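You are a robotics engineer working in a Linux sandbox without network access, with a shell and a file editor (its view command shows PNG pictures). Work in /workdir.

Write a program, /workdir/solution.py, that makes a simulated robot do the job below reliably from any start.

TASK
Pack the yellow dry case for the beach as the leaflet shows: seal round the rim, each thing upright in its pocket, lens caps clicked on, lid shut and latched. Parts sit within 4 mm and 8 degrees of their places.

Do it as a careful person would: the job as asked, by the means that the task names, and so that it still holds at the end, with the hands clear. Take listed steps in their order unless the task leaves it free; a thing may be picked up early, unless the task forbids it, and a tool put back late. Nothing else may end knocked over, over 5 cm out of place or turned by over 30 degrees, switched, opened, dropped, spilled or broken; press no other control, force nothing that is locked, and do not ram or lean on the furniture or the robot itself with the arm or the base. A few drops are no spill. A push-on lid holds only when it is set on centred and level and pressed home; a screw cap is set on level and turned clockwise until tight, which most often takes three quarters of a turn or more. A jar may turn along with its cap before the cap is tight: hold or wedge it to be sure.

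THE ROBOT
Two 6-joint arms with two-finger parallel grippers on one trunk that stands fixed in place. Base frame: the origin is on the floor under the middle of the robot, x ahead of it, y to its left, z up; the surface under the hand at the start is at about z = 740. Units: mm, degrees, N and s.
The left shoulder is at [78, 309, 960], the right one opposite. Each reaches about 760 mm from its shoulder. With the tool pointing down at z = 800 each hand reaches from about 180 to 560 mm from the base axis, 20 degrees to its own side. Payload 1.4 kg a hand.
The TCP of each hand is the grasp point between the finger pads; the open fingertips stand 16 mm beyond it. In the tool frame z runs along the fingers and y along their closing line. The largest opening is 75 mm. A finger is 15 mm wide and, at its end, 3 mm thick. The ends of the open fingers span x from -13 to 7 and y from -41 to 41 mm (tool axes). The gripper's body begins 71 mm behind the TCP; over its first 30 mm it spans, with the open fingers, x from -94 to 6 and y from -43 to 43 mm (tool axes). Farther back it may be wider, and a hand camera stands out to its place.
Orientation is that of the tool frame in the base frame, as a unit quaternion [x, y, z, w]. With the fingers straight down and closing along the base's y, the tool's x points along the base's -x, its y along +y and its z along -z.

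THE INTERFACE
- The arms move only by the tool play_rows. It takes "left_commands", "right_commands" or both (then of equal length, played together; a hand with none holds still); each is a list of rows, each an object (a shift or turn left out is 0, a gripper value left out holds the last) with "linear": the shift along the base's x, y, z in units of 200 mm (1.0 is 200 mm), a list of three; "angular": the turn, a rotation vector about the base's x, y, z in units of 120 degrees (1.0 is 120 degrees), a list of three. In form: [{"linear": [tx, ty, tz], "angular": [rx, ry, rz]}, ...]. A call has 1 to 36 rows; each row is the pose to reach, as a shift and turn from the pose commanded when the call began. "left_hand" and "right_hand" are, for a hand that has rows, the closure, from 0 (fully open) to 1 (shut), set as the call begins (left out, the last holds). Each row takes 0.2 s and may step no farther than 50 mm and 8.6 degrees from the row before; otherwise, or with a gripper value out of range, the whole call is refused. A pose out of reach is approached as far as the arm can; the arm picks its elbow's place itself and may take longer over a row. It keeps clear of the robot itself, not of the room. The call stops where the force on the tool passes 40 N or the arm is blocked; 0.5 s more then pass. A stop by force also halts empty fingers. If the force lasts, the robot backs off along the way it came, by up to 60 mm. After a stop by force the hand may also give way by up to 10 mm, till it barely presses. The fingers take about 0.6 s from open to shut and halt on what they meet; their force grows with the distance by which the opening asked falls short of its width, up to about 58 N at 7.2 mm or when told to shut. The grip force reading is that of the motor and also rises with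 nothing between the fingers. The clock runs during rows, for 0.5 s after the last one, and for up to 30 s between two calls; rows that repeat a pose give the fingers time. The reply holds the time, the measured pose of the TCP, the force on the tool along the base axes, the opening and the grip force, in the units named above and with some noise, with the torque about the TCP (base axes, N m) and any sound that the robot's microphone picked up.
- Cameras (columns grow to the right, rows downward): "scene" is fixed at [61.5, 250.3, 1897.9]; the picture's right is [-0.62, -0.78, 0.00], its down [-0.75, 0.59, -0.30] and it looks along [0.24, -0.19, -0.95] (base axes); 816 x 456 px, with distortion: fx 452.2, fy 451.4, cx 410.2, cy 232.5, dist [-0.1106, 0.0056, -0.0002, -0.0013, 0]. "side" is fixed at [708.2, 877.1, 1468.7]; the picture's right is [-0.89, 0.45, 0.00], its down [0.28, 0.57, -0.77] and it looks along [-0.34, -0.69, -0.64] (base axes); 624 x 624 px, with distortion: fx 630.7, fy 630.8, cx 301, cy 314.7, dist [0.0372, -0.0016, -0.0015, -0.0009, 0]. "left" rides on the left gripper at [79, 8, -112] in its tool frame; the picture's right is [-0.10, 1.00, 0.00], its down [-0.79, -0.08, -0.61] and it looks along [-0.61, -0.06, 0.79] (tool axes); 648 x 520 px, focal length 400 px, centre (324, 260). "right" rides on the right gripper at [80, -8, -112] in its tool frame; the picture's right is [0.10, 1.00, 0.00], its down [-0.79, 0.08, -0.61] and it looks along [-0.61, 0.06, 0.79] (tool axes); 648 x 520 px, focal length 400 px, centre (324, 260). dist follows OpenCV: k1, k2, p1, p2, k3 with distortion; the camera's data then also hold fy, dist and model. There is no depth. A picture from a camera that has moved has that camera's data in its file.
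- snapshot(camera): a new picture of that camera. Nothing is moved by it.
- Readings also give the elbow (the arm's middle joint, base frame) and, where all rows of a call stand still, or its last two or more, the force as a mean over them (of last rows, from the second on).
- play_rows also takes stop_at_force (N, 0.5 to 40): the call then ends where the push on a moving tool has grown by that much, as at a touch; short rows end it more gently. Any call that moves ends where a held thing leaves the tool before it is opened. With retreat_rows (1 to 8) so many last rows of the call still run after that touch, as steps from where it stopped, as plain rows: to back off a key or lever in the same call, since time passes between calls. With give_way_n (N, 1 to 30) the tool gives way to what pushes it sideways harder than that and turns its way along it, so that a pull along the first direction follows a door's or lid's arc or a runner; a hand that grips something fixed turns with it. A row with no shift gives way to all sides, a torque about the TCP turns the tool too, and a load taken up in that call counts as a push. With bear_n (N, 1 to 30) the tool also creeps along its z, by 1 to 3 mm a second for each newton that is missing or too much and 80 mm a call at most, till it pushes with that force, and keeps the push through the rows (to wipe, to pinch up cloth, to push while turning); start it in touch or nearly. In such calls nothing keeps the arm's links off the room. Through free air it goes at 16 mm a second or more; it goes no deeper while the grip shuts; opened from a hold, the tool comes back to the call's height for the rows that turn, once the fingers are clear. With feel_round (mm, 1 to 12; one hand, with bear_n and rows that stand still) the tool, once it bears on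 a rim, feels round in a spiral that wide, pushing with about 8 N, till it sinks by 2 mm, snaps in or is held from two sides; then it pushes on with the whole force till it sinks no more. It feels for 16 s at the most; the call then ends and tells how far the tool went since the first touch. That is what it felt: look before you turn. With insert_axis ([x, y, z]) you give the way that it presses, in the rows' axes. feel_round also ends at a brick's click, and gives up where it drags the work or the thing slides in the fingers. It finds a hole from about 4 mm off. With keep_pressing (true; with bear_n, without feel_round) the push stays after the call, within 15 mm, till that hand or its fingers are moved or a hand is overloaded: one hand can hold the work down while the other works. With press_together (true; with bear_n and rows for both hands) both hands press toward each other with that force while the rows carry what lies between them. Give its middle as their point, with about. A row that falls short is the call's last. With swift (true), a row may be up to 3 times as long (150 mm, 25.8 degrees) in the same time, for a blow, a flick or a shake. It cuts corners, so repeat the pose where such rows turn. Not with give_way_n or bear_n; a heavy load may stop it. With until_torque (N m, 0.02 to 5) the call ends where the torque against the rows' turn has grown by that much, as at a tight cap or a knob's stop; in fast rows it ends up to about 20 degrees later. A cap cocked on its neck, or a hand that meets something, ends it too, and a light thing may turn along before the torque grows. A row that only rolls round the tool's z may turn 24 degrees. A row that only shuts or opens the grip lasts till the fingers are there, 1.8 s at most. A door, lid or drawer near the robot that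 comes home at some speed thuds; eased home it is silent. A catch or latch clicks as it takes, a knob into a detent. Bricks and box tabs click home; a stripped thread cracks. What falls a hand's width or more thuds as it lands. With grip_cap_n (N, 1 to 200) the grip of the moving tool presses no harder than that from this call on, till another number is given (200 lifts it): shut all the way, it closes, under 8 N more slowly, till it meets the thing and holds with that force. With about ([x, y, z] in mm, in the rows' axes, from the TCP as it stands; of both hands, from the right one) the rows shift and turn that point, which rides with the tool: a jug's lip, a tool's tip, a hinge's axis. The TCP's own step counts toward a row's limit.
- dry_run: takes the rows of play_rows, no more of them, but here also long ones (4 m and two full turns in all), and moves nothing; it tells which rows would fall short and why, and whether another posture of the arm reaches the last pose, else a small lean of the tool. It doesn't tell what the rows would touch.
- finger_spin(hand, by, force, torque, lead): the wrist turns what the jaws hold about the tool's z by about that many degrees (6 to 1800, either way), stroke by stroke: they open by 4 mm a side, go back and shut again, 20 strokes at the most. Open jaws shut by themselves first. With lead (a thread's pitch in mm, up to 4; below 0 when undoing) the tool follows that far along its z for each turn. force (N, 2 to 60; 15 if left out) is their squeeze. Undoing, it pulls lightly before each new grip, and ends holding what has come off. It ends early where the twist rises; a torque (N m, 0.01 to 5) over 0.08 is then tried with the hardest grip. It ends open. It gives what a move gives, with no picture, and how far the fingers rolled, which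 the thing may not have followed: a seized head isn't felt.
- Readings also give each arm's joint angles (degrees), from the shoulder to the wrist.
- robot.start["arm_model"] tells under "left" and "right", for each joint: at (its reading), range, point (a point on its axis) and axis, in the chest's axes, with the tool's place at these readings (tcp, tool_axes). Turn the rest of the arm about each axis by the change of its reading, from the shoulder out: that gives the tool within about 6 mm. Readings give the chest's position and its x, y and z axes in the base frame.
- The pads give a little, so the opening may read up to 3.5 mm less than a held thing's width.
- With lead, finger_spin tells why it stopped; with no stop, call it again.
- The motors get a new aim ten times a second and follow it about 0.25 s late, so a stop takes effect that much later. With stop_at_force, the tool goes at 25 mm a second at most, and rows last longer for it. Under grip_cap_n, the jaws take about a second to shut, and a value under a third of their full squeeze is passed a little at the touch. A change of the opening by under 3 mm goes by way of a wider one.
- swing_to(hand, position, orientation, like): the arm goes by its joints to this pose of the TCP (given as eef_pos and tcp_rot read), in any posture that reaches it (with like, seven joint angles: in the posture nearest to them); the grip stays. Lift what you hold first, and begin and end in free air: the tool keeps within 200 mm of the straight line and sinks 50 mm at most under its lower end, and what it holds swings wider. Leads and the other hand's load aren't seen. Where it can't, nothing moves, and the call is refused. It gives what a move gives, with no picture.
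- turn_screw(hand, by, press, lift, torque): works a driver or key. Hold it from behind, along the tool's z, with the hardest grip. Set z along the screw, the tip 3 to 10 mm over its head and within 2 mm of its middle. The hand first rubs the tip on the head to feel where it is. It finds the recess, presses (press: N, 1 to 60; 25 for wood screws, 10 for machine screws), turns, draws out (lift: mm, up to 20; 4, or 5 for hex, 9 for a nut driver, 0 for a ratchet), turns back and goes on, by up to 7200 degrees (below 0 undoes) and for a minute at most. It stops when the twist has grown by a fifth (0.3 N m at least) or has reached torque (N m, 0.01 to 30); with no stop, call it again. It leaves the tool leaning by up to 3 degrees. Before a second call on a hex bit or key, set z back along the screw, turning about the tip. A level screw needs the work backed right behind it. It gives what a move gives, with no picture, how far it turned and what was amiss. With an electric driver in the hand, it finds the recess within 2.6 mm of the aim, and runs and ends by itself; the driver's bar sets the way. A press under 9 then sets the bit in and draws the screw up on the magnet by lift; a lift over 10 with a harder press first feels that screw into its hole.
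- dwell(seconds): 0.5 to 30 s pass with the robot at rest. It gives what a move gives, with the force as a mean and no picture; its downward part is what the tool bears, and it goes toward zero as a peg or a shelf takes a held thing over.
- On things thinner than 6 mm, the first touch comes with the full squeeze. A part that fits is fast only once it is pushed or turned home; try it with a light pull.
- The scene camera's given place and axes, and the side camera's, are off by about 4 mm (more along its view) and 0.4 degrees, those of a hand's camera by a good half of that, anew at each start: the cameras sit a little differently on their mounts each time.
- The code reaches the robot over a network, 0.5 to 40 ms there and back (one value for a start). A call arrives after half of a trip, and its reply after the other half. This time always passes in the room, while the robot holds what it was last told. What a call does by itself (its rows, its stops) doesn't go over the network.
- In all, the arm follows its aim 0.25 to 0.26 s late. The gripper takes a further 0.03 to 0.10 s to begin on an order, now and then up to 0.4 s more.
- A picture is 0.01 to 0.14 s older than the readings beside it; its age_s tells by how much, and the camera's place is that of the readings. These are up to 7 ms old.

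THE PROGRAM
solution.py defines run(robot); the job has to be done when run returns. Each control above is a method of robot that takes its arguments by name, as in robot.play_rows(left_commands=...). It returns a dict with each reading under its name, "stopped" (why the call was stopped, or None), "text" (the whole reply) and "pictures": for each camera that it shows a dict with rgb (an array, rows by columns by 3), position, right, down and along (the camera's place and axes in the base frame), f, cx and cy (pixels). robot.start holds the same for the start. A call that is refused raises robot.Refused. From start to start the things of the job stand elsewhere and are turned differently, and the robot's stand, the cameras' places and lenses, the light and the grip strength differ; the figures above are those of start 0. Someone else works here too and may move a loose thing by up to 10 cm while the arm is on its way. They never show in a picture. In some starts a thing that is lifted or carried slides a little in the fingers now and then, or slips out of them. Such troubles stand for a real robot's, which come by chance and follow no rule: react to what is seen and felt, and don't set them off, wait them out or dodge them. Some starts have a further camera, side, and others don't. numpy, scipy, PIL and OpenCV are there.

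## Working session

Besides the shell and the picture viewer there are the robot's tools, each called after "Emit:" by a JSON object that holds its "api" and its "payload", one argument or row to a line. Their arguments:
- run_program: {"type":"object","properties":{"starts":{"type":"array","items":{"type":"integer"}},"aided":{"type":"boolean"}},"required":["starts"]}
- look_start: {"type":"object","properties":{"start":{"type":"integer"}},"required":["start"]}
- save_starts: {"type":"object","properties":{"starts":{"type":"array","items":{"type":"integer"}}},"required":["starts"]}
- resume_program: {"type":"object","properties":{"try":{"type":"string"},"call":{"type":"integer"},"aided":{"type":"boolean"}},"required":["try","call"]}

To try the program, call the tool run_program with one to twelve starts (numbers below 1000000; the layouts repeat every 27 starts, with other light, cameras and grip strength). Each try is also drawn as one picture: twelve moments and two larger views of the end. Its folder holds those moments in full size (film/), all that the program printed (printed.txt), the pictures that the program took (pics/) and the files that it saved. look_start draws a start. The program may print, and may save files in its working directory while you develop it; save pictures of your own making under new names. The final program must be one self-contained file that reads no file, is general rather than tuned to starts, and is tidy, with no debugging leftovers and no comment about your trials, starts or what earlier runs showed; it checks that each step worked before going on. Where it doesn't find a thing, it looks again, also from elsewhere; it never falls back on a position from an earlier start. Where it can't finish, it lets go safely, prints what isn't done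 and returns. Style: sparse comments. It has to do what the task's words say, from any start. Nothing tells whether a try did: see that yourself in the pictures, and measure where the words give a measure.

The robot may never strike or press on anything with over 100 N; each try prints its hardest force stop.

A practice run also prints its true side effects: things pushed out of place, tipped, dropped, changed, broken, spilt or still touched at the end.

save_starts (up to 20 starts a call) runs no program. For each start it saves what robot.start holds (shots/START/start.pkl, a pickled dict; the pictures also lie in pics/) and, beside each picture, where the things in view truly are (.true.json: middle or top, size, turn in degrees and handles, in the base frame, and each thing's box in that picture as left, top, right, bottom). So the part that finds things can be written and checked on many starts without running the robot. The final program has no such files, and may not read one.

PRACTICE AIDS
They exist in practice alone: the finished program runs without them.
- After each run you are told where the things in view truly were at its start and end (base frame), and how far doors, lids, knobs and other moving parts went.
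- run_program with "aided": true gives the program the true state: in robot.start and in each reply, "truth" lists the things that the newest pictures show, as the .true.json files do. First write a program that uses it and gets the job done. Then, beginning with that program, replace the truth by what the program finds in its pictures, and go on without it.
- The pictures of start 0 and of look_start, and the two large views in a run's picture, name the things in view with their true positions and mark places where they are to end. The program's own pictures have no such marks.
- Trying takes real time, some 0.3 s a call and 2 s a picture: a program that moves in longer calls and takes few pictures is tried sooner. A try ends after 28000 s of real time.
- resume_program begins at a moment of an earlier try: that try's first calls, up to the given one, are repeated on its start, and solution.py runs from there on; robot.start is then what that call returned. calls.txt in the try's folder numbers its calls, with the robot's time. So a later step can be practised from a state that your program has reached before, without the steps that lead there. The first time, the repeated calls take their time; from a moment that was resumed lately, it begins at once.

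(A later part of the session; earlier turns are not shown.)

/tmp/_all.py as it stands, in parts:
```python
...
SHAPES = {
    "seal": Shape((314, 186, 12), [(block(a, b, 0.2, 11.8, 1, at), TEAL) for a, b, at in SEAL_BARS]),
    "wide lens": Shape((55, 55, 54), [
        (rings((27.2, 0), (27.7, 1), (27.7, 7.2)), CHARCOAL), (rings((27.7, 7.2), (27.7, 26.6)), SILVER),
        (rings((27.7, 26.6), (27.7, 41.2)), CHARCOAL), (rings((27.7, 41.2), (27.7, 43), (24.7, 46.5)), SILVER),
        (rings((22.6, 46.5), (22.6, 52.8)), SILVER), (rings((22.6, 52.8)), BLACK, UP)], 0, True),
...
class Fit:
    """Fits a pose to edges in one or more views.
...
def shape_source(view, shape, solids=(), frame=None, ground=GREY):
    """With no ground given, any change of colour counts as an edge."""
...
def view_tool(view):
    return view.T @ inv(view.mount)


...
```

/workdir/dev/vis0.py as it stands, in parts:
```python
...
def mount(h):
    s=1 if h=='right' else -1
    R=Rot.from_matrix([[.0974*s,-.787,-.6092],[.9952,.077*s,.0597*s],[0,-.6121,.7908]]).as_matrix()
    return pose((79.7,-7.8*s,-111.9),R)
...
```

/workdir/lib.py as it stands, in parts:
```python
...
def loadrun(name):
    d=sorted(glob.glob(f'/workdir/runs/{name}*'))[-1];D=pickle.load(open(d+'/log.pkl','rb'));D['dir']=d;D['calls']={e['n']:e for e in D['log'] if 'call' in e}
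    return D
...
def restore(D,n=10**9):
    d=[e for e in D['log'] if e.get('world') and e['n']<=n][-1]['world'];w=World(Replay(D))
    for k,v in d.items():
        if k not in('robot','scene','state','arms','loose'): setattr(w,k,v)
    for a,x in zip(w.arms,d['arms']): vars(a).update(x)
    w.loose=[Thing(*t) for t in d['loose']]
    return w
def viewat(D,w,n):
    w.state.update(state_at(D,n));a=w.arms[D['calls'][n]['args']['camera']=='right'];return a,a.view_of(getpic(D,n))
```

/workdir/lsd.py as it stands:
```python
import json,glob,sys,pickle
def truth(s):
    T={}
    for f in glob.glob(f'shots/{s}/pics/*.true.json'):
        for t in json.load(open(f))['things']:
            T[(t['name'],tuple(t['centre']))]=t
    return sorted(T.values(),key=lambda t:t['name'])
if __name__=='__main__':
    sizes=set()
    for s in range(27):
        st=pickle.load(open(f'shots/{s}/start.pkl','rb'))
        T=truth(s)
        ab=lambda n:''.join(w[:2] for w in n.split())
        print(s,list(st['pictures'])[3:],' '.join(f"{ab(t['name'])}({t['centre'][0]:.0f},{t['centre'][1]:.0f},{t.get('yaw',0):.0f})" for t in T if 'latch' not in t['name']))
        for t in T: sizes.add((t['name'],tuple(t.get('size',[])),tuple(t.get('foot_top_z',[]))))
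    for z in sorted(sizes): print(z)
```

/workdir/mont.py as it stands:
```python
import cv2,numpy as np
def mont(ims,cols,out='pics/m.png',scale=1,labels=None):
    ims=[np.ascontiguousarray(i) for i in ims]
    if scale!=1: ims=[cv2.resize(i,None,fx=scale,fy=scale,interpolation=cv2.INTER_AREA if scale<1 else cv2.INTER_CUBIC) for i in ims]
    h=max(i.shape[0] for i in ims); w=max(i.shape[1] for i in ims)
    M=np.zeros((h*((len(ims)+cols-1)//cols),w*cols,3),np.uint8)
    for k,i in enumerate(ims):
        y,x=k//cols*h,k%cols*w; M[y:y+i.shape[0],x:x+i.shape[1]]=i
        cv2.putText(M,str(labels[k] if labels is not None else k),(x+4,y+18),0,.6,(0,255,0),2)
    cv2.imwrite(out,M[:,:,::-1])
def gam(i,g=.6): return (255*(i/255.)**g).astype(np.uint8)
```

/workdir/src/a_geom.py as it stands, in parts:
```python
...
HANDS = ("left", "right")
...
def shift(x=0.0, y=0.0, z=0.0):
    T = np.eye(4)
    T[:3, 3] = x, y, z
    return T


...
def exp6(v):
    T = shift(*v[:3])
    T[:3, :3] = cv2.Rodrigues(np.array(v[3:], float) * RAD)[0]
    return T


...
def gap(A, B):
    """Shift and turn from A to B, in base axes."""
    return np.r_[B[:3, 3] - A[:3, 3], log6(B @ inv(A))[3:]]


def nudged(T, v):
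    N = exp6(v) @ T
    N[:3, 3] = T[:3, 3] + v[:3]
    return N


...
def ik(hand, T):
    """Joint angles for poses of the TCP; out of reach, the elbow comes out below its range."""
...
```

```bash
cd /workdir && awk '$1>=121 && $1<=180 || $1>=373 && $1<=466 || $1>=563 && $1<=625' runs/019_start9/o.txt | grep -v " spot " | cut -c1-150 | head -100
```

```text
121 case d=[-0.1 0.6 1.3 -0. -0.1 -0.1] q=0.92/286
121 inspect name=macro lens qs=[74.7 76.3 79.4] high=0.6 q=0.75/55
121 ck 
121 plan name=large cap hand=left cost=1.2 passes=0 tilt=20
126 at grip miss=[0.2 -0.5 0. -0.1 0.3 0.2]
127 gripped width=53.4 slid=[-0.1 -0. 0. 0. 0.3 -0. ] force=55.7
130 held name=large cap kept=0.96 slid=0.96 d=[0.3 -0. -0. 0. 0.5 -0. ] wide=[0. -0. 0.] q=0.96/253
132 held name=large cap kept=0.89 slid=0.89 d=[0.3 -0. -0.1 0.1 0.5 -0. ] wide=[0. -0. 0.] q=0.93/506
132 case d=[-2.2 -0.2 -0.6 -0.3 0.1 0.1] q=0.94/275
135 held name=large cap kept=0.89 slid=0.89 d=[0.3 -0. -0. 0.1 0.5 -0. ] wide=[-0. 0. -0.] q=0.91/759
135 case d=[-1.7 0.1 -0.2 -0.2 0. 0. ] q=0.94/268
138 over off=[0.5 -0. 2.3 -0.3 -0.1 0. ] lead=[1.2 1.3 -0.5 0.1 0.2 -0.1]
139 down off=[2.3 0.5 -1. -0.4 -0.6 0. ] lead=[-0.6 1. -6.7 0.3 0.7 -0.1]
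143 held name=large cap kept=0.9 slid=0.9 d=[0.4 -0. -0.1 0. 0.9 -0. ] wide=[0. -0.1 0.1] q=0.90/252
143 case d=[1.2 -0.6 0. -0.1 0. -0.2] q=0.94/258
146 held name=large cap kept=0.9 slid=0.9 d=[0.4 -0. -0.1 0.1 0.9 -0. ] wide=[0. -0. 0.] q=0.90/504
146 case d=[0.7 -0.8 -0.4 -0.2 0.1 -0.2] q=0.93/270
149 over off=[0.2 -0.1 3.5 -0.1 -0.2 -0. ] lead=[0.8 0.7 -1.9 0.2 0.4 0.1]
150 down off=[2.1 0.4 -0.1 0. -0.7 -0.1] lead=[-1. 0.5 -7.7 0.1 0.8 0.2]
154 over off=[-2.2 0.1 3.8 -0.1 -0. -0.1] lead=[2. -0.3 -1.2 0.3 -0. -0. ]
155 down off=[0.5 -0.1 -0.5 0.2 -0.6 0. ] lead=[-0.6 0.3 -6.4 0.1 0.6 -0.2]
159 over off=[2.4 -0.2 3.6 -0.1 -0.1 -0. ] lead=[0.4 0. -1.3 0.1 0.2 -0.2]
160 down off=[3.3 -0.5 -0.3 -0.1 -0.5 -0.2] lead=[-0.4 0.5 -6.8 0.1 0.5 -0. ]
164 held name=large cap kept=0.9 slid=0.9 d=[0.4 -0. -0.1 0. 1.6 -0. ] wide=[0.1 -0.1 0.1] q=0.90/251
164 case d=[-0.6 -0.1 0.4 -0.1 -0. 0. ] q=0.94/273
166 held name=large cap kept=0.89 slid=0.89 d=[0.3 -0. -0. 0.1 1.6 -0. ] wide=[-0. 0. 0.] q=0.89/502
166 case d=[-1.6 0.5 0.1 -0.1 -0. 0.1] q=0.93/270
169 over off=[-0.3 1.2 1.7 0.1 0.2 -0.3] lead=[1.1 0.7 -0. -0.2 -0.2 0.2]
170 down off=[1. 1.2 -0.8 0. -0.4 -0.4] lead=[-0.1 0.8 -6.8 -0. 0.4 0.3]
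174 over off=[-0.9 -2.1 1.8 -0.2 0.2 -0.1] lead=[1.4 -0.1 0.9 0.1 -0.3 -0.1]
175 down off=[0.2 -2.1 -5.6 -0.2 -0.3 -0.1] lead=[0.5 -0. -1.1 0.2 0.2 -0. ]
176 press lead=[0.6 -0.2 -4.5 0.2 -0. -0.2] f=[-0.7 -0.2 6.8]
177 TEXT heard: snap
177 press lead=[1. -0.6 -7.3 0.2 -0. -0.2] f=[0.5 0. 8.5]
373 case d=[1. -1. -0. 0.1 -0.1 0.1] q=0.95/287
373 inspect name=battery qs=[75.3 81.3 87.9] high=0.4 q=0.75/65
373 ck 
373 plan name=battery hand=right cost=3.8 passes=0 tilt=50
380 at grip miss=[0.4 -0.6 1.3 -0.2 0. -0.1]
381 gripped width=17.2 slid=[-0.6 -0. -1.3 0. 0.2 0. ] force=55.2
384 held name=battery kept=0.62 slid=0.66 d=[-0.1 -0.3 1.5 -0. 0. -0.1] wide=[-0.4 1.3 -2.4] q=0.60/121
386 held name=battery kept=0.73 slid=0.77 d=[-0.5 -0.4 2.7 0. -2.4 -0.3] wide=[0.1 -0. -2.4] q=0.74/236
386 case d=[1. -0.9 0.5 -0.1 0.2 -0.2] q=0.97/143
389 held name=battery kept=0.75 slid=0.73 d=[-0.4 -0.4 2.6 0. -2.4 -0.3] wide=[0.2 -0.7 -0.6] q=0.76/354
389 case d=[0.6 -0.7 -0.1 -0.1 0.2 0. ] q=0.97/178
392 over off=[-0. 0.1 3.8 -0.1 0.1 0.1] lead=[1.9 -0.7 -0.5 0.3 -0.1 -0.4]
393 down off=[-2.2 7.8 1. 1.8 0.9 -0.3] lead=[-3.9 -3.2 -7.2 -0.7 1.7 -0. ]
397 held name=battery kept=0.69 slid=0.72 d=[-0.5 -0.3 2.8 -0. -2.1 -0.2] wide=[-0.8 4. 4.1] q=0.69/119
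397 case d=[-1.7 -1.8 0.9 -0.1 0.1 0.1] q=0.96/157
400 held name=battery kept=0.77 slid=0.75 d=[-0.3 -0.4 2.3 -0. -2.4 -0.3] wide=[0.3 -0.7 -3.8] q=0.77/236
400 case d=[-0.9 -0.9 0.4 -0. 0.2 0.1] q=0.96/177
403 over off=[-0.9 0.3 2.5 0.2 0. -0.1] lead=[1.2 -1. -0.2 0.4 0.4 -0.5]
404 down off=[-3.5 6.8 0.9 1.7 0.9 -0.5] lead=[-3.8 -3.8 -8. -0.7 1.7 -0.1]
408 over off=[-0.8 -3.1 2.5 -0.4 0.2 0.3] lead=[2.4 -0. 1.3 0.4 -0.1 -0.3]
409 down off=[0.2 -0.1 0.1 0.6 -0.2 0.2] lead=[0.1 0.2 -5.7 0.7 1. -0.2]
413 over off=[-1.6 1.9 3. 0. 0.1 0.1] lead=[0.7 -1.5 -0.2 0.2 0.2 -0.4]
414 down off=[-3.7 7.3 1.3 1.6 0.6 -0.3] lead=[-3.1 -3.9 -7.9 -0.5 1.7 0. ]
418 held name=battery kept=0.73 slid=0.76 d=[-0.5 -0.3 2.8 -0. -2.1 -0.2] wide=[-0.8 4. 4.2] q=0.72/119
418 case d=[-0.8 -1.2 0.4 -0.1 0.1 0.1] q=0.97/154
421 held name=battery kept=0.77 slid=0.77 d=[-0.3 -0.4 2.4 -0. -2.3 -0.2] wide=[-0. 0.1 0. ] q=0.78/236
421 case d=[-1.5 -1.5 -0.3 -0.1 0.1 0.2] q=0.96/179
424 over off=[-1.8 0.7 3.4 0.2 0. 0. ] lead=[0.9 0.3 -1.6 0.8 0.2 -0.4]
425 down off=[-6.1 8.6 1.1 2.2 1.2 -0.4] lead=[-4.8 -3.9 -8.7 -0.7 2.1 0.1]
429 over off=[0.1 0.5 4.3 0.1 0.1 0.2] lead=[0.7 -1.2 -0.1 0.6 0.3 -0.4]
430 down off=[2.1 -0.4 0.3 0.4 -0.4 0.1] lead=[1.5 0.5 -5.6 1. 0.7 -0.4]
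434 over off=[-1.3 -1.9 3.2 0.4 0.5 -0.3] lead=[0.7 -2.3 0.3 -0.1 0.5 0. ]
435 down off=[-1. 0.8 1.5 1.2 0.5 -0.5] lead=[-1.3 -2.3 -7.5 -0.2 1.3 0.3]
439 over off=[-0.3 4.4 3.1 0.2 0.2 -0.1] lead=[1.2 -2. -0. 0.1 0.1 -0.2]
440 down off=[-1.6 11.5 1.1 2.1 0.5 -0.5] lead=[-4.1 -3.9 -7.4 -0.5 2. 0.1]
444 held name=battery kept=0.76 slid=0.78 d=[-0.5 -0.3 2.8 -0. -1.9 -0.2] wide=[-0.8 3.9 4. ] q=0.75/118
444 case d=[-0.6 -0.8 0.7 -0.1 0.1 0.1] q=0.97/149
447 held name=battery kept=0.8 slid=0.79 d=[-0.3 -0.4 2.5 -0.1 -2.2 -0.2] wide=[0. -0.2 -0.2] q=0.79/238
447 case d=[-0.8 -1.3 -0.4 -0.1 0.1 0.2] q=0.97/177
450 over off=[-1.9 -1.3 2.6 0.3 0.2 0.1] lead=[-0.3 0.3 -0.9 0.3 0.7 -0.3]
451 down off=[0.5 0. 0.3 0.7 -0.7 -0.5] lead=[-1.4 1.7 -8. 1.2 1.4 0.2]
455 over off=[0.8 1.7 3.3 0.1 0.3 -0. ] lead=[0.3 -1.3 -1. 0.2 0.6 -0.3]
456 down off=[-1.9 7.8 1.3 1.6 0.9 -0.3] lead=[-4.2 -4.3 -8.4 -0.6 1.9 -0.1]
460 over off=[1.6 -1.3 4.8 -0. 0. 0. ] lead=[0.3 0.9 -0.9 0.7 0.3 -0.4]
461 down off=[1.6 -3.2 -7.3 -0.4 -0.1 -0.1] lead=[1.9 1. 1.7 0.9 -0. -0.4]
463 home off=[1.6 -1.6 -22.5 0.2 -0.1 -0.2] lead=[0.8 0.8 -5.3 0.8 0.6 -0.2]
563 case d=[-0.5 0.8 -0.1 -0.1 -0.1 0.1] q=0.86/75
563 inspect name=card qs=[82.9 82.5 72.7] high=0.1 q=0.83/28
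563 ck 
563 plan name=card hand=right cost=18.8 passes=2 tilt=35
570 at grip miss=[-1.2 -0.8 -1. 0.1 0. -0.1]
571 gripped width=0.8 slid=[0.4 -0. 0.8 0. 0.1 0. ] force=56.5
574 held name=card kept=0.71 slid=0.76 d=[-2.4 -0.2 0.5 -0. -0.2 -0.1] wide=[-1.2 1.8 -2. ] q=0.71/56
576 held name=card kept=0.79 slid=0.82 d=[-2.6 -0.2 0.8 -0. -0.3 -0.1] wide=[-0.7 1.8 1.2] q=0.75/110
578 meet name=card d=[-1.1 2.4 4. -0.1 -0. 0. ] q=0.91/29
582 at grip miss=[-0.5 0.2 0.2 -0.2 -0. 0.1]
583 gripped width=22.6 slid=[-0.5 0. -0.1 -0. 0.1 0. ] force=55.9
587 held name=card kept=0.96 slid=0.96 d=[0.5 0. 0.2 -0. -0. -0. ] wide=[1.1 1. -3.4] q=0.96/32
589 held name=card kept=0.97 slid=0.97 d=[0.6 0. 0.3 -0. -0.1 0. ] wide=[-0.1 0.2 -0. ] q=0.96/64
591 meet name=card d=[-3.2 -1.6 -2.7 0.2 -0.5 -0.2] q=0.95/25
595 at grip miss=[0.1 -0. 1.3 0.1 -0.1 0.1]
596 gripped width=1.2 slid=[0.7 0. -0.9 -0. 0.1 -0. ] force=55.8
600 held name=card kept=0.32 slid=0.67 d=[-0. -0. 0.2 -0. -0. -0. ] wide=[-4.4 6.8 -7.5] q=0.29/42
600 SLID name=card q=0.67/40
602 held name=card kept=0.93 slid=0.86 d=[-0.1 -0. 0.2 -0. -0. -0. ] wide=[3.1 2.3 -1.6] q=0.81/78
602 case d=[0.8 0.3 -1.3 0.2 0.4 0.3] q=0.65/99
```

```bash
cd /workdir && python3 - 019_start3 spot 311 308 462 537 full < mk.py; python3 - <<'EOF'
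from lib import *
D=loadrun('019_start3')
for n in range(461,469):
    e=D['calls'][n];r=e['reply']
    if 'left_eef_pos' in r: print(n,e['call'],len(e['args'].get('left_commands',[])),r['left_eef_pos'],r['left_wrist_force'],r['left_joint angles'],r['left_grip_width'])
    for t in r.get('truth',[]) or []:
        if t['name'] in('camera card','spare phone'): print('   ',t['name'],t['centre'],t['yaw'])
EOF
```

```text
461 play_rows 10 [514.1, -71.9, 835.7] [-6.5, 3.5, -0.1] [34.6, 64.6, 0.0, 41.6, 52.5, 59.5, -72.3] 45.0
    spare phone [623.0, 227.0, 785.0] -44.0
    camera card [520.0, -89.0, 762.0] -109.0
    camera card [495.0, -165.0, 762.0] -109.0
    spare phone [623.0, 227.0, 785.0] -44.0
    camera card [520.0, -89.0, 762.0] -109.0
    camera card [495.0, -165.0, 762.0] -109.0
463 play_rows 6 [507.6, -77.8, 807.3] [-4.2, 3.4, 1.1] [35.2, 78.2, 0.0, 19.8, 65.7, 58.6, -72.5] 20.0
    spare phone [623.0, 227.0, 785.0] -44.0
    camera card [520.0, -89.0, 762.0] -109.0
    camera card [495.0, -165.0, 762.0] -109.0
464 play_rows 9 [493.3, -84.7, 761.6] [1.9, -2.1, -3.1] [36.2, 82.0, 0.0, 22.3, 61.6, 57.3, -70.4] 20.0
    spare phone [623.0, 227.0, 785.0] -44.0
    camera card [522.0, -91.0, 762.0] -109.0
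    camera card [496.0, -166.0, 762.0] -109.0
465 dwell 0 [494.0, -85.5, 762.8] [6.0, -3.5, 1.3] [36.2, 81.8, 0.0, 22.3, 61.5, 57.4, -70.4] 20.0
    spare phone [623.0, 227.0, 785.0] -44.0
    camera card [522.0, -91.0, 762.0] -109.0
    camera card [496.0, -166.0, 762.0] -109.0
466 play_rows 1 [494.0, -85.5, 762.8] [6.0, -2.6, 0.3] [36.2, 81.8, 0.0, 22.4, 61.4, 57.4, -70.4] 20.0
    spare phone [623.0, 227.0, 785.0] -44.0
    camera card [522.0, -91.0, 762.0] -109.0
    camera card [496.0, -166.0, 762.0] -109.0
467 play_rows 4 [493.9, -85.5, 762.8] [5.1, -3.1, -0.7] [36.2, 81.8, 0.0, 22.4, 61.4, 57.4, -70.4] 20.0
    spare phone [623.0, 227.0, 785.0] -44.0
    camera card [522.0, -91.0, 762.0] -109.0
    camera card [496.0, -166.0, 762.0] -109.0
468 play_rows 9 [461.7, -61.9, 799.6] [6.4, -4.3, -0.1] [36.2, 59.8, 0.0, 57.8, 47.9, 57.4, -70.4] 20.0
    spare phone [623.0, 227.0, 785.0] -44.0
    camera card [524.0, -92.0, 762.0] -111.0
    camera card [497.0, -167.0, 762.0] -111.0
```

View /workdir/pics/m.png

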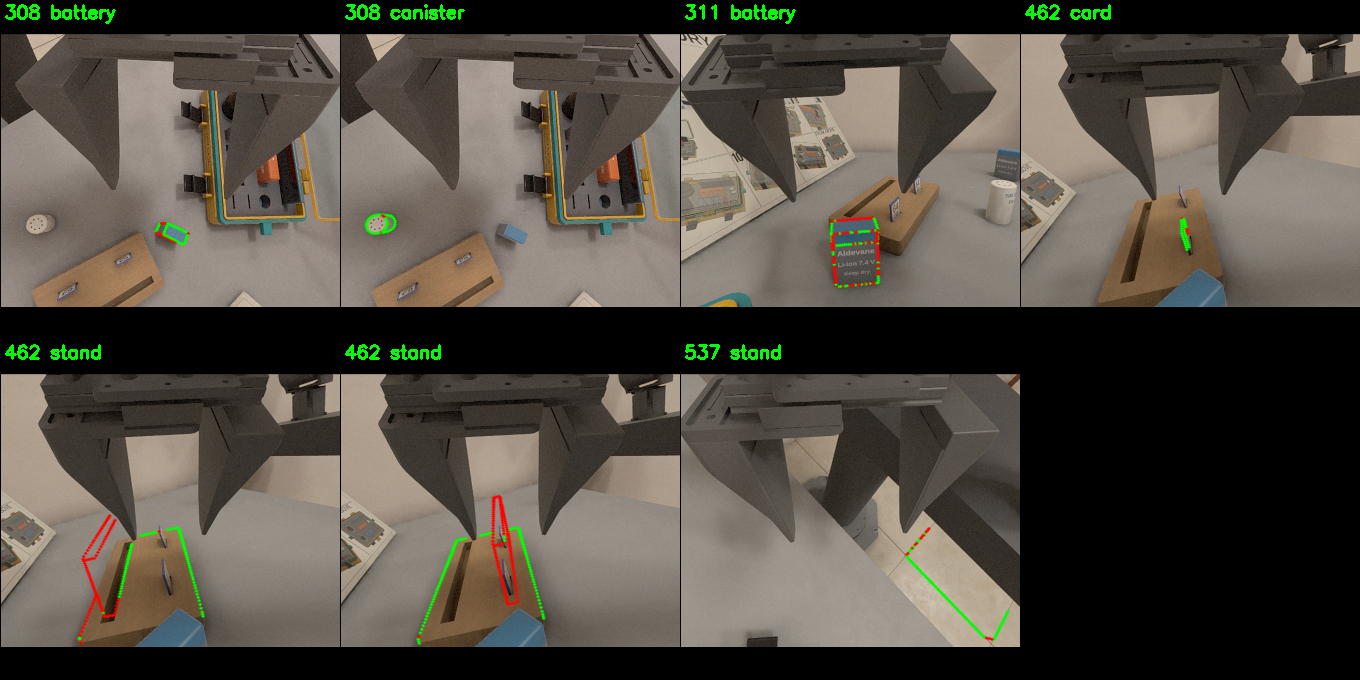

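```bash
cd /workdir && cat > cmds.py <<'EOF'
from lib import *
def rd(r,h):
    T=shift(*r[h+'_eef_pos']);T[:3,:3]=Rotation.from_quat(r[h+'_tcp_rot']).as_matrix();return T
def commands(D):
    """the robot's own commanded pose after each call"""
    C={h:rd(D['start'],h) for h in HANDS};out={}
    for n,e in D['calls'].items():
        r=e.get('reply')
        if not r: continue
        for h in HANDS:
            R=e['args'].get(h+'_commands')
            if R:
                C[h]=nudged(C[h],np.r_[np.multiply(R[-1]['linear'],200),np.multiply(R[-1]['angular'],120)])
                out[n]=(h,C[h],rd(r,h))
                if r['stopped']: C[h]=rd(r,h)
    return out
EOF
python3 - <<'EOF'
from cmds import *
D=loadrun('019_start3');C=commands(D)
for n,(h,c,r) in C.items():
    if h=='left' and (440<n<470): print(n,c[:3,3],ik(h,c),ik(h,r),gap(r,c)[:3])
w=restore(D,462);print(w.arms[0].errors, w.arms[0].command[:3,3])
print(D['calls'][463]['reply']['text'][:900])
EOF
```

```text
441 [279.97 272.01 779.66] [  6.18  24.7  129.78  35.19  -8.95 -36.13] [  6.11  24.63 129.55  35.62  -8.81 -35.99] [-0.03 -0.19 -1.04]
442 [279.86 271.9  780.38] [  6.16  24.39 129.95  35.13  -8.94 -36.16] [  6.01  24.61 129.53  35.65  -8.82 -35.98] [-0.14  0.1  -0.42]
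443 [279.86 271.9  780.38] [  6.16  24.39 129.95  35.13  -8.94 -36.16] [  6.08  24.4  129.81  35.17  -9.05 -35.92] [-0.74  0.4  -0.32]
444 [279.76 272.54 786.18] [  6.12  23.69 129.21  37.07  -8.64 -36.22] [  6.05  23.75 129.08  37.1   -8.75 -36.09] [-0.54  0.44 -0.12]
445 [283.29 275.85 821.  ] [  6.7   18.48 125.98  45.54  -8.52 -35.65] [  6.59  18.6  125.68  45.94  -8.72 -35.63] [-0.21  0.95 -0.9 ]
447 [570.15 131.77 838.57] [-27.04  56.31  58.21  57.93  14.51 108.57] [-27.01  56.03  58.26  57.9   14.28 108.71] [-0.35  0.57 -1.93]
449 [570.73 130.69 828.23] [-27.15  58.05  57.23  57.9   14.63 108.54] [-27.14  58.    56.98  58.16  14.46 108.63] [-0.17  0.49 -1.27]
451 [570.5  129.73 825.76] [-27.26  57.99  57.96  57.01  14.65 108.54] [-27.19  58.43  56.62  58.17  14.38 108.56] [-0.7   0.43 -1.54]
452 [570.09 129.68 825.55] [-27.31  57.6   58.82  56.29  14.73 108.59] [-27.31  58.26  57.75  57.24  14.55 108.56] [0.29 0.38 1.45]
453 [570.79 129.63 827.9 ] [-27.26  57.34  58.79  56.31  14.67 108.65] [-27.3   57.72  58.32  56.71  14.6  108.59] [0.39 0.43 1.4 ]
454 [570.82 129.61 818.37] [-27.26  58.02  59.72  54.7   14.67 108.65] [-27.28  58.08  59.3   55.2   14.61 108.63] [ 0.12  0.31 -1.13]
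455 [570.84 129.6  812.36] [-27.26  58.48  60.25  53.72  14.67 108.65] [-27.26  58.47  59.89  54.22  14.61 108.65] [ 0.14  0.1  -1.44]
456 [570.89 129.58 795.57] [-27.26  59.89  61.48  51.08  14.67 108.65] [-27.28  59.54  61.37  51.62  14.86 108.54] [ 0.39 -0.52 -3.53]
457 [570.46 130.39 797.29] [-27.27  59.33  62.3   50.54  14.88 108.4 ] [-27.4   59.25  61.96  51.03  15.39 108.56] [-0.24  0.09 -2.71]
458 [570.46 130.39 797.29] [-27.27  59.33  62.3   50.54  14.88 108.4 ] [-27.36  59.34  62.01  50.94  14.96 108.61] [ 0.16  0.69 -1.11]
459 [564.62 124.99 851.53] [-28.18  54.45  58.99  58.63  15.15 107.58] [-28.2   54.57  59.02  58.84  15.16 107.88] [ 0.92 -0.21  1.33]
461 [512.99 -71.56 832.98] [-34.57  64.29  42.79  51.6  -30.67  72.21] [-34.61  64.5   41.74  52.35 -30.43  72.36] [-1.11  0.34 -2.72]
463 [502.63 -74.64 802.23] [-35.13  77.11  22.96  64.93 -31.64  72.25] [-35.19  79.63  16.87  67.32 -31.36  72.56] [-4.97  3.16 -5.07]
464 [491.44 -87.13 755.93] [-36.88  82.36  22.54  60.98 -31.17  70.27] [-36.15  81.69  22.93  61.27 -32.69  70.48] [-1.86 -2.43 -5.67]
466 [493.3 -84.7 761.6] [-36.15  81.69  22.93  61.27 -32.69  70.48] [-36.2   82.37  21.28  62.11 -32.62  70.57] [-0.7  0.8 -1.2]
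467 [493.3 -84.7 761.6] [-36.15  81.69  22.93  61.27 -32.69  70.48] [-36.2   82.23  21.56  61.96 -32.62  70.56] [-0.6  0.8 -1.2]
468 [460.69 -60.61 798.44] [-36.13  59.86  57.97  48.08 -32.7   70.5 ] [-36.23  59.85  57.73  47.96 -32.5   70.39] [-1.01  1.29 -1.16]
469 [ 181.35  298.89 1074.31] [ -0.35 -52.42 115.08  77.42  -0.66   2.01] [ -2.42 -52.11 114.84  77.16   0.61   1.09] [-1.75  1.49 -1.29]
[ 1.81  0.1  -0.19  2.26 -0.38 -1.09 -0.    0.09  0.26] [564.79 124.52 852.97]
t: 1089.8
left_eef_pos: [507.6, -77.8, 807.3]
left_tcp_rot: [0.792, 0.531, -0.21, 0.214]
left_wrist_force: [-4.2, 3.4, 1.1]
left_torque: [0.01, -0.09, 0.01]
left_grip_width: 20.0
left_grip_force: 0.0
left_joint angles: [35.2, 78.2, 0.0, 19.8, 65.7, 58.6, -72.5]
left_elbow: [286.9, 140.1, 1013.8]
right_eef_pos: [170.7, -302.2, 1066.9]
right_tcp_rot: [0.035, 0.948, -0.005, 0.317]
right_wrist_force: [0.0, -0.7, 0.2]
right_torque: [-0.02, -0.01, -0.02]
right_grip_width: 74.6
right_grip_force: 0.1
right_joint angles: [0.3, -52.5, 0.0, 115.5, 80.2, 92.0, 3.9]
right_elbow: [-129.2, -301.0, 1121.0]
left joints allow a turn about the tool's z of: [40.0, 0.0]
chest position: [-0.1, 0.1, 960.1]
chest axes: [[1.0, 0.0, 0.0], [0.0, 1.0, 0.0], [0.0, 0.0, 1.0]]
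```

```bash
cd /workdir && python3 - 019_start9 held 384 389 574 587 600 602 605 135 < mk.py; awk '$1>=602 && $1<=700' runs/019_start9/o.txt | grep -E " (down|held) " | cut -c1-130 | head -24; grep -c feel_round dev/*.py | grep -v ":0"
```

```text
602 held name=card kept=0.93 slid=0.86 d=[-0.1 -0. 0.2 -0. -0. -0. ] wide=[3.1 2.3 -1.6] q=0.81/78
605 held name=card kept=0.89 slid=0.93 d=[-0.1 -0. 0.2 0. -0. -0. ] wide=[0.7 0.7 -1.3] q=0.83/107
609 down off=[-1. 0.3 -2.4 0. 0.7 -0.2] lead=[0.6 -1.8 -4.9 -0.9 0.2 -0.1]
613 held name=card kept=0.86 slid=0.87 d=[-0.1 -0. 0.3 -0. -0.1 -0. ] wide=[2.2 2.3 -1.7] q=0.86/39
615 held name=card kept=0.94 slid=0.88 d=[-0.1 -0. 0.3 -0. -0.1 -0. ] wide=[-2.1 -1.8 0.3] q=0.90/72
619 down off=[0.4 1. -2.5 -0.1 0.3 -0.3] lead=[0.1 -0.8 -3.7 -0.7 0.2 -0.2]
624 down off=[-0.5 1.3 -0.7 0.4 0.7 -0.1] lead=[0. -2.6 -6.7 -1.3 0.3 -0.1]
629 down off=[-3.1 0.1 -3. 0.3 0.1 0.1] lead=[-0.6 -1.8 -3.9 -0.9 0.6 -0.4]
633 held name=card kept=0.84 slid=0.84 d=[0.2 -0. 0.3 0. -0.1 -0. ] wide=[-0.1 0.5 -0.3] q=0.84/40
635 held name=card kept=0.92 slid=0.93 d=[0.2 -0.1 0.4 0. -0.1 -0. ] wide=[1.1 0.9 -1. ] q=0.88/72
639 down off=[-2.6 -2.1 -0.5 -0. 1.6 0. ] lead=[0.7 -3. -8.8 -2.1 0. -0.4]
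644 down off=[-2.4 2.4 -0.1 0.4 0.9 0.4] lead=[-0.3 -2.2 -6. -1.3 0.6 -0.5]
649 down off=[1.4 -0. -2.4 -0.2 0.8 0.1] lead=[0.3 -2.4 -6. -1.3 0.1 -0.3]
652 down off=[-5.2 1.8 -0. 0.2 1. 0.1] lead=[-0.5 -2.9 -6.4 -1.6 0. -0.4]
656 held name=card kept=0.84 slid=0.86 d=[-0. -0. 0.3 0. -0.1 -0. ] wide=[-0.1 0.3 -0.8] q=0.84/39
658 held name=card kept=0.88 slid=0.9 d=[-0. -0.1 0.3 0. -0.1 -0. ] wide=[1.4 1.4 -0.7] q=0.86/72
662 down off=[-1.5 0.3 0. 0.2 1. 0.1] lead=[-0.3 -4. -7.4 -1.6 0.2 -0.4]
667 down off=[-5.9 3.1 -0.3 0.1 1.1 -0.5] lead=[-0.7 -3.3 -7.9 -1.7 0.2 -0.1]
672 down off=[-1.5 2.4 -0. 0.3 1.2 -0.1] lead=[-0.2 -3.3 -7.8 -1.6 0.3 -0.3]
677 down off=[-3.9 -0.3 -2.4 0.1 0.7 -0.1] lead=[-0.1 -3.4 -5.1 -1.3 0.1 -0.2]
682 down off=[2.7 1.5 0. 0.3 1.1 0.1] lead=[-0.2 -3.1 -7.6 -1.5 0.3 -0.4]
687 down off=[-7.1 1.9 0.3 0.3 1. 0. ] lead=[0.2 -3. -7.8 -1.6 0.3 -0.1]
```

View /workdir/pics/m.png

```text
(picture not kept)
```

```bash
cd /workdir && cat > dev/e7.py <<'EOF'

def main(robot):
    st=robot.start
    h='left' if st['left_grip_force']>20 else 'right'
    def show(r):
        print(r['t'],r[h+'_eef_pos'],r[h+'_wrist_force'],r.get('stopped'),r.get('heard'))
        print('  ',[(t['name'][:8],t['centre']) for t in r.get('truth',[]) if t['name']=='dry case' or norm(np.array(t['centre'])-r[h+'_eef_pos'])<42])
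    show(st)
    r=robot.play_rows(**{h+'_commands':[{}]*3},bear_n=3,feel_round=5,insert_axis=[0,0,-1])
    show(r);print([x for x in r['text'].split('\n') if not x.startswith(('left','right','chest','t:'))])
EOF
cat src/*.py dev/rec.py dev/e7.py > solution.py
```

```text
(no output)
```

Emit:
{"api": "resume_program", "payload": {
  "try": "019_start9",
  "call": 138,
  "aided": true
}}

```text
start 9: the program ran to its end; ended at 314 s after 1 calls; force stops 0; side effects: dc wide cap is still touched; picture: runs/020_start9/film.png
truly, at the start (base frame, mm): dry case middle [542.0, 171.0, 766.0], turned -82.0 degrees; wide lens middle [403.0, 689.0, 767.0], turned -151.0 degrees; macro lens middle [436.0, 391.0, 771.0], turned 102.0 degrees; spare phone middle [627.0, -77.0, 779.0], turned -63.0 degrees; camera card middle [564.0, -64.0, 762.0], turned -63.0 degrees; camera card middle [600.0, -135.0, 762.0], turned -63.0 degrees; orange power bank middle [438.0, -319.0, 769.0], turned 124.0 degrees; spare battery middle [375.0, 24.0, 766.0], turned 110.0 degrees; spare battery middle [383.0, -210.0, 766.0], turned 22.0 degrees; spare battery middle [516.0, -227.0, 766.0], turned 168.0 degrees; pocket card reader middle [375.0, -145.0, 763.0], turned 124.0 degrees; silica gel canister middle [424.0, -35.0, 763.0], turned -55.0 degrees; case seal middle [694.0, 556.0, 746.0], turned -73.0 degrees; large lens cap middle [478.0, 489.0, 746.0], turned -127.0 degrees; small lens cap middle [391.0, 529.0, 746.0], turned 160.0 degrees; left dry case latch middle [409.0, 220.0, 769.0], turned to 65.0 degrees (shut 0.0, open 65.0)
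truly, at the end (base frame, mm): dry case middle [542.0, 171.0, 766.0], turned -82.0 degrees; wide lens middle [570.0, 259.0, 779.0], turned 157.0 degrees; macro lens middle [491.0, 248.0, 783.0], turned 20.0 degrees; spare phone middle [627.0, -77.0, 779.0], turned -63.0 degrees; camera card middle [564.0, -64.0, 762.0], turned -63.0 degrees; camera card middle [600.0, -135.0, 762.0], turned -63.0 degrees; orange power bank middle [438.0, -319.0, 769.0], turned 124.0 degrees; spare battery middle [375.0, 24.0, 766.0], turned 110.0 degrees; spare battery middle [383.0, -210.0, 766.0], turned 22.0 degrees; spare battery middle [516.0, -227.0, 766.0], turned 168.0 degrees; pocket card reader middle [375.0, -145.0, 763.0], turned 124.0 degrees; silica gel canister middle [424.0, -35.0, 763.0], turned -55.0 degrees; case seal middle [543.0, 171.0, 782.0], turned -82.0 degrees; large lens cap middle [570.0, 258.0, 810.0], turned -133.0 degrees; small lens cap middle [391.0, 529.0, 746.0], turned 160.0 degrees; dry case lid middle [720.0, 198.0, 859.0], turned to 122.0 degrees (shut 0.0, open 122.0)
truly, parts that move: left dry case latch turns from 0 (shut) to 65 (open) degrees: 65 at the start, 65 to 65 on the way, 65 at the end; right dry case latch turns from 0 (shut) to 65 (open) degrees: 65 at the start, 65 to 65 on the way, 65 at the end; dry case lid turns from 0 (shut) to 122 (open) degrees: 122 at the start, 122 to 122 on the way, 122 at the end
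296.3 [570.6, 262.3, 823.5] [-3.6, 0.0, 0.1] None None
   [('dry case', [542.0, 171.0, 766.0]), ('large le', [570.0, 261.0, 814.0])]
314.4 [569.9, 256.1, 818.8] [-2.0, 0.2, 1.5] None None
   [('dry case', [542.0, 171.0, 766.0]), ('wide len', [570.0, 259.0, 779.0]), ('large le', [570.0, 258.0, 810.0])]
['the left tool went since the first touch: [0.1, -4.0, -2.6]']
```

Emit:
{"api": "resume_program", "payload": {
  "try": "019_start9",
  "call": 392,
  "aided": true
}}

```text
start 9: the program ran to its end; ended at 816 s after 1 calls; force stops 0; side effects: dc cell2 is still touched; picture: runs/021_start9/film.png
truly, at the start (base frame, mm): dry case middle [542.0, 171.0, 766.0], turned -82.0 degrees; wide lens middle [403.0, 689.0, 767.0], turned -151.0 degrees; macro lens middle [436.0, 391.0, 771.0], turned 102.0 degrees; spare phone middle [627.0, -77.0, 779.0], turned -63.0 degrees; camera card middle [564.0, -64.0, 762.0], turned -63.0 degrees; camera card middle [600.0, -135.0, 762.0], turned -63.0 degrees; orange power bank middle [438.0, -319.0, 769.0], turned 124.0 degrees; spare battery middle [375.0, 24.0, 766.0], turned 110.0 degrees; spare battery middle [383.0, -210.0, 766.0], turned 22.0 degrees; spare battery middle [516.0, -227.0, 766.0], turned 168.0 degrees; pocket card reader middle [375.0, -145.0, 763.0], turned 124.0 degrees; silica gel canister middle [424.0, -35.0, 763.0], turned -55.0 degrees; case seal middle [694.0, 556.0, 746.0], turned -73.0 degrees; large lens cap middle [478.0, 489.0, 746.0], turned -127.0 degrees; small lens cap middle [391.0, 529.0, 746.0], turned 160.0 degrees; left dry case latch middle [409.0, 220.0, 769.0], turned to 65.0 degrees (shut 0.0, open 65.0)
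truly, at the end (base frame, mm): dry case middle [543.0, 171.0, 766.0], turned -82.0 degrees; wide lens middle [570.0, 260.0, 779.0], turned 157.0 degrees; macro lens middle [491.0, 248.0, 783.0], turned 20.0 degrees; spare phone middle [604.0, 141.0, 785.0], turned -82.0 degrees; camera card middle [561.0, -62.0, 762.0], turned -63.0 degrees; camera card middle [597.0, -133.0, 762.0], turned -63.0 degrees; orange power bank middle [557.0, 157.0, 781.0], turned -81.0 degrees; spare battery middle [495.0, 191.0, 778.0], turned 98.0 degrees; spare battery middle [500.0, 163.0, 778.0], turned 99.0 degrees; spare battery middle [512.0, 134.0, 801.0], turned 96.0 degrees; pocket card reader middle [375.0, -145.0, 763.0], turned 124.0 degrees; silica gel canister middle [424.0, -35.0, 763.0], turned -55.0 degrees; case seal middle [543.0, 171.0, 782.0], turned -82.0 degrees; large lens cap middle [570.0, 260.0, 806.0], turned -134.0 degrees; small lens cap middle [491.0, 248.0, 814.0], turned 123.0 degrees; right dry case latch middle [429.0, 85.0, 769.0], turned to 65.0 degrees (shut 0.0, open 65.0)
truly, parts that move: left dry case latch turns from 0 (shut) to 65 (open) degrees: 65 at the start, 65 to 65 on the way, 65 at the end; dry case lid turns from 0 (shut) to 122 (open) degrees: 122 at the start, 122 to 122 on the way, 122 at the end; right dry case latch turns from 0 (shut) to 65 (open) degrees: 65 at the start, 65 to 65 on the way, 65 at the end
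798.7 [505.4, 132.6, 831.0] [-2.7, -4.1, 0.2] None None
   [('dry case', [542.0, 171.0, 766.0]), ('spare ba', [508.0, 135.0, 803.0])]
816.2 [502.9, 135.3, 825.1] [-3.9, -9.2, 7.7] None None
   [('dry case', [543.0, 171.0, 766.0]), ('spare ba', [512.0, 134.0, 801.0])]
['the right tool went since the first touch: [-2.4, -3.7, -1.6]']
```

Emit:
{"api": "resume_program", "payload": {
  "try": "019_start9",
  "call": 608,
  "aided": true
}}

```text
start 9: the program ran to its end; ended at 1222 s after 1 calls; force stops 0; side effects: dc card1 is still touched; picture: runs/022_start9/film.png
truly, at the start (base frame, mm): dry case middle [542.0, 171.0, 766.0], turned -82.0 degrees; wide lens middle [403.0, 689.0, 767.0], turned -151.0 degrees; macro lens middle [436.0, 391.0, 771.0], turned 102.0 degrees; spare phone middle [627.0, -77.0, 779.0], turned -63.0 degrees; camera card middle [564.0, -64.0, 762.0], turned -63.0 degrees; camera card middle [600.0, -135.0, 762.0], turned -63.0 degrees; orange power bank middle [438.0, -319.0, 769.0], turned 124.0 degrees; spare battery middle [375.0, 24.0, 766.0], turned 110.0 degrees; spare battery middle [383.0, -210.0, 766.0], turned 22.0 degrees; spare battery middle [516.0, -227.0, 766.0], turned 168.0 degrees; pocket card reader middle [375.0, -145.0, 763.0], turned 124.0 degrees; silica gel canister middle [424.0, -35.0, 763.0], turned -55.0 degrees; case seal middle [694.0, 556.0, 746.0], turned -73.0 degrees; large lens cap middle [478.0, 489.0, 746.0], turned -127.0 degrees; small lens cap middle [391.0, 529.0, 746.0], turned 160.0 degrees; left dry case latch middle [409.0, 220.0, 769.0], turned to 65.0 degrees (shut 0.0, open 65.0)
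truly, at the end (base frame, mm): dry case middle [543.0, 171.0, 766.0], turned -82.0 degrees; wide lens middle [570.0, 260.0, 779.0], turned 157.0 degrees; macro lens middle [491.0, 248.0, 783.0], turned 20.0 degrees; spare phone middle [604.0, 141.0, 785.0], turned -82.0 degrees; camera card middle [534.0, 71.0, 779.0], turned -81.0 degrees; camera card middle [502.0, 67.0, 780.0], turned -80.0 degrees; orange power bank middle [557.0, 158.0, 781.0], turned -82.0 degrees; spare battery middle [495.0, 191.0, 778.0], turned 98.0 degrees; spare battery middle [501.0, 163.0, 778.0], turned 98.0 degrees; spare battery middle [505.0, 135.0, 778.0], turned 99.0 degrees; pocket card reader middle [509.0, 104.0, 775.0], turned 98.0 degrees; silica gel canister middle [569.0, 76.0, 775.0], turned -77.0 degrees; case seal middle [543.0, 171.0, 782.0], turned -82.0 degrees; large lens cap middle [570.0, 260.0, 806.0], turned -134.0 degrees; small lens cap middle [491.0, 248.0, 814.0], turned 123.0 degrees; right dry case latch middle [429.0, 85.0, 769.0], turned to 65.0 degrees (shut 0.0, open 65.0)
truly, parts that move: left dry case latch turns from 0 (shut) to 65 (open) degrees: 65 at the start, 65 to 65 on the way, 65 at the end; right dry case latch turns from 0 (shut) to 65 (open) degrees: 65 at the start, 65 to 65 on the way, 65 at the end
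1215.5 [501.5, 53.7, 815.1] [5.9, 2.2, -0.8] None None
   [('dry case', [543.0, 171.0, 766.0]), ('camera c', [502.0, 64.0, 793.0])]
1222.0 [502.0, 56.0, 802.1] [0.2, -0.6, 1.0] stopped in row 3 (right hand): it sank and bears again, or is held from two sides; the commanded pose is now the measured one None
   [('dry case', [543.0, 171.0, 766.0]), ('camera c', [502.0, 67.0, 780.0])]
['the right tool went since the first touch: [-0.5, 2.2, -10.2]', 'stopped in row 3 (right hand): it sank and bears again, or is held from two sides; the commanded pose is now the measured one']
```

```bash
cd /workdir && cat > ih.py <<'EOF'
from lib import *
def episodes(names):
    for name in names:
        D=loadrun(name);cur=[]
        try: w=restore(D)
        except Exception: continue
        for e in D['log']:
            t=e.get('tag')
            if t=='gripped': cur=[]
            if t=='held': cur.append(e)
            if t in('home','press') and cur and cur[0]['name']!='seal':
                off=e['off'] if t=='home' else last['off']
                yield name,D,w,cur,off;cur=[]
            if t=='down': last=e
pads=shift(z=10)
def inhand(e,mount): return mount@inv(e['eye'])@e['T']
if __name__=='__main__':
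    S=[(1.5,.1,1,.1,1,.1),(1.5,.4,1,.5,1,.3),(1,.5,.8,.8,.7,.5),(.01,.5,.01,.8,.01,.5)]
    R={}
    for name,D,w,cur,off in episodes(sys.argv[1:]):
        a,_=viewat(D,w,cur[0]['n']);start=pads@inv(exp6(cur[0]['d']))@inv(pads)@inhand(cur[0],a.mount);old=inhand(cur[-1],a.mount)
        src=[]
        for e in cur[:3]:
            a,v=viewat(D,w,e['n']);src.append(shape_source(v,SHAPES[e['name']],(),view_tool(v),None))
        row=[]
        for s in S:
            f=Fit(src,start,s,pads);o=off[:2]+(inv(old)@f.T)[:2,3];P=old[:3,:3]@np.r_[o,0];al=np.cross((0,1,0),old[:3,2])
            row.append((P@al,P[1],f.quality))
        R.setdefault(cur[0]['name'],[]).append(row)
    for k,v in list(R.items())+[('all',sum(R.values(),[]))]:
        v=np.array(v);print(f'{k:12}',len(v),' | '.join('%+.1f %.2f %.2f q%.2f'%(v[:,j,0].mean(),*np.sqrt((v[:,j,:2]**2).mean(0)),v[:,j,2].mean()) for j in range(len(S))))
EOF
time python3 - 016_start1 016_start4 016_start5 019_start3 019_start9 019_start21 < ih.py
```

```text
wide lens    6 -0.1 0.38 0.61 q0.88 | -0.1 0.38 0.68 q0.88 | -0.1 0.38 0.69 q0.88 | -0.1 0.62 0.73 q0.49
macro lens   6 +0.1 0.24 0.64 q0.81 | +0.1 0.24 0.60 q0.82 | +0.1 0.24 0.60 q0.82 | +0.2 0.87 0.54 q0.64
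large cap    6 -0.1 0.39 0.93 q0.94 | -0.1 0.38 0.94 q0.94 | -0.1 0.38 0.94 q0.94 | +0.2 0.67 0.96 q0.64
small cap    6 -0.4 0.61 0.66 q0.93 | -0.4 0.62 0.68 q0.93 | -0.4 0.61 0.68 q0.93 | -0.4 0.71 0.77 q0.68
power bank   5 -1.1 1.46 0.65 q0.89 | -1.2 1.50 0.62 q0.90 | -1.1 1.48 0.62 q0.90 | -0.3 1.49 0.78 q0.72
phone        8 -3.0 7.06 7.83 q0.87 | -3.0 7.43 7.64 q0.91 | -2.6 7.57 7.63 q0.90 | -3.5 8.72 7.81 q0.82
battery      16 -1.1 2.13 0.86 q0.65 | -0.7 2.12 0.94 q0.70 | -0.4 1.90 1.06 q0.70 | +0.2 2.79 1.04 q0.52
canister     6 -0.6 1.12 0.64 q0.91 | -0.6 1.14 0.64 q0.90 | -0.8 1.12 0.64 q0.90 | +0.5 1.43 0.80 q0.54
card reader  6 +0.1 0.65 0.94 q0.89 | +0.1 0.69 0.97 q0.91 | +0.2 0.79 0.97 q0.90 | +0.8 1.41 0.94 q0.71
card         11 -0.1 1.26 0.86 q0.82 | -0.3 1.94 0.96 q0.82 | -0.2 1.98 0.93 q0.85 | -0.1 2.12 0.95 q0.82
all          76 -0.7 2.60 2.65 q0.83 | -0.7 2.77 2.60 q0.85 | -0.5 2.78 2.61 q0.85 | -0.3 3.30 2.67 q0.66
real	0m29.726s
user	0m29.317s
sys	0m0.660s
```

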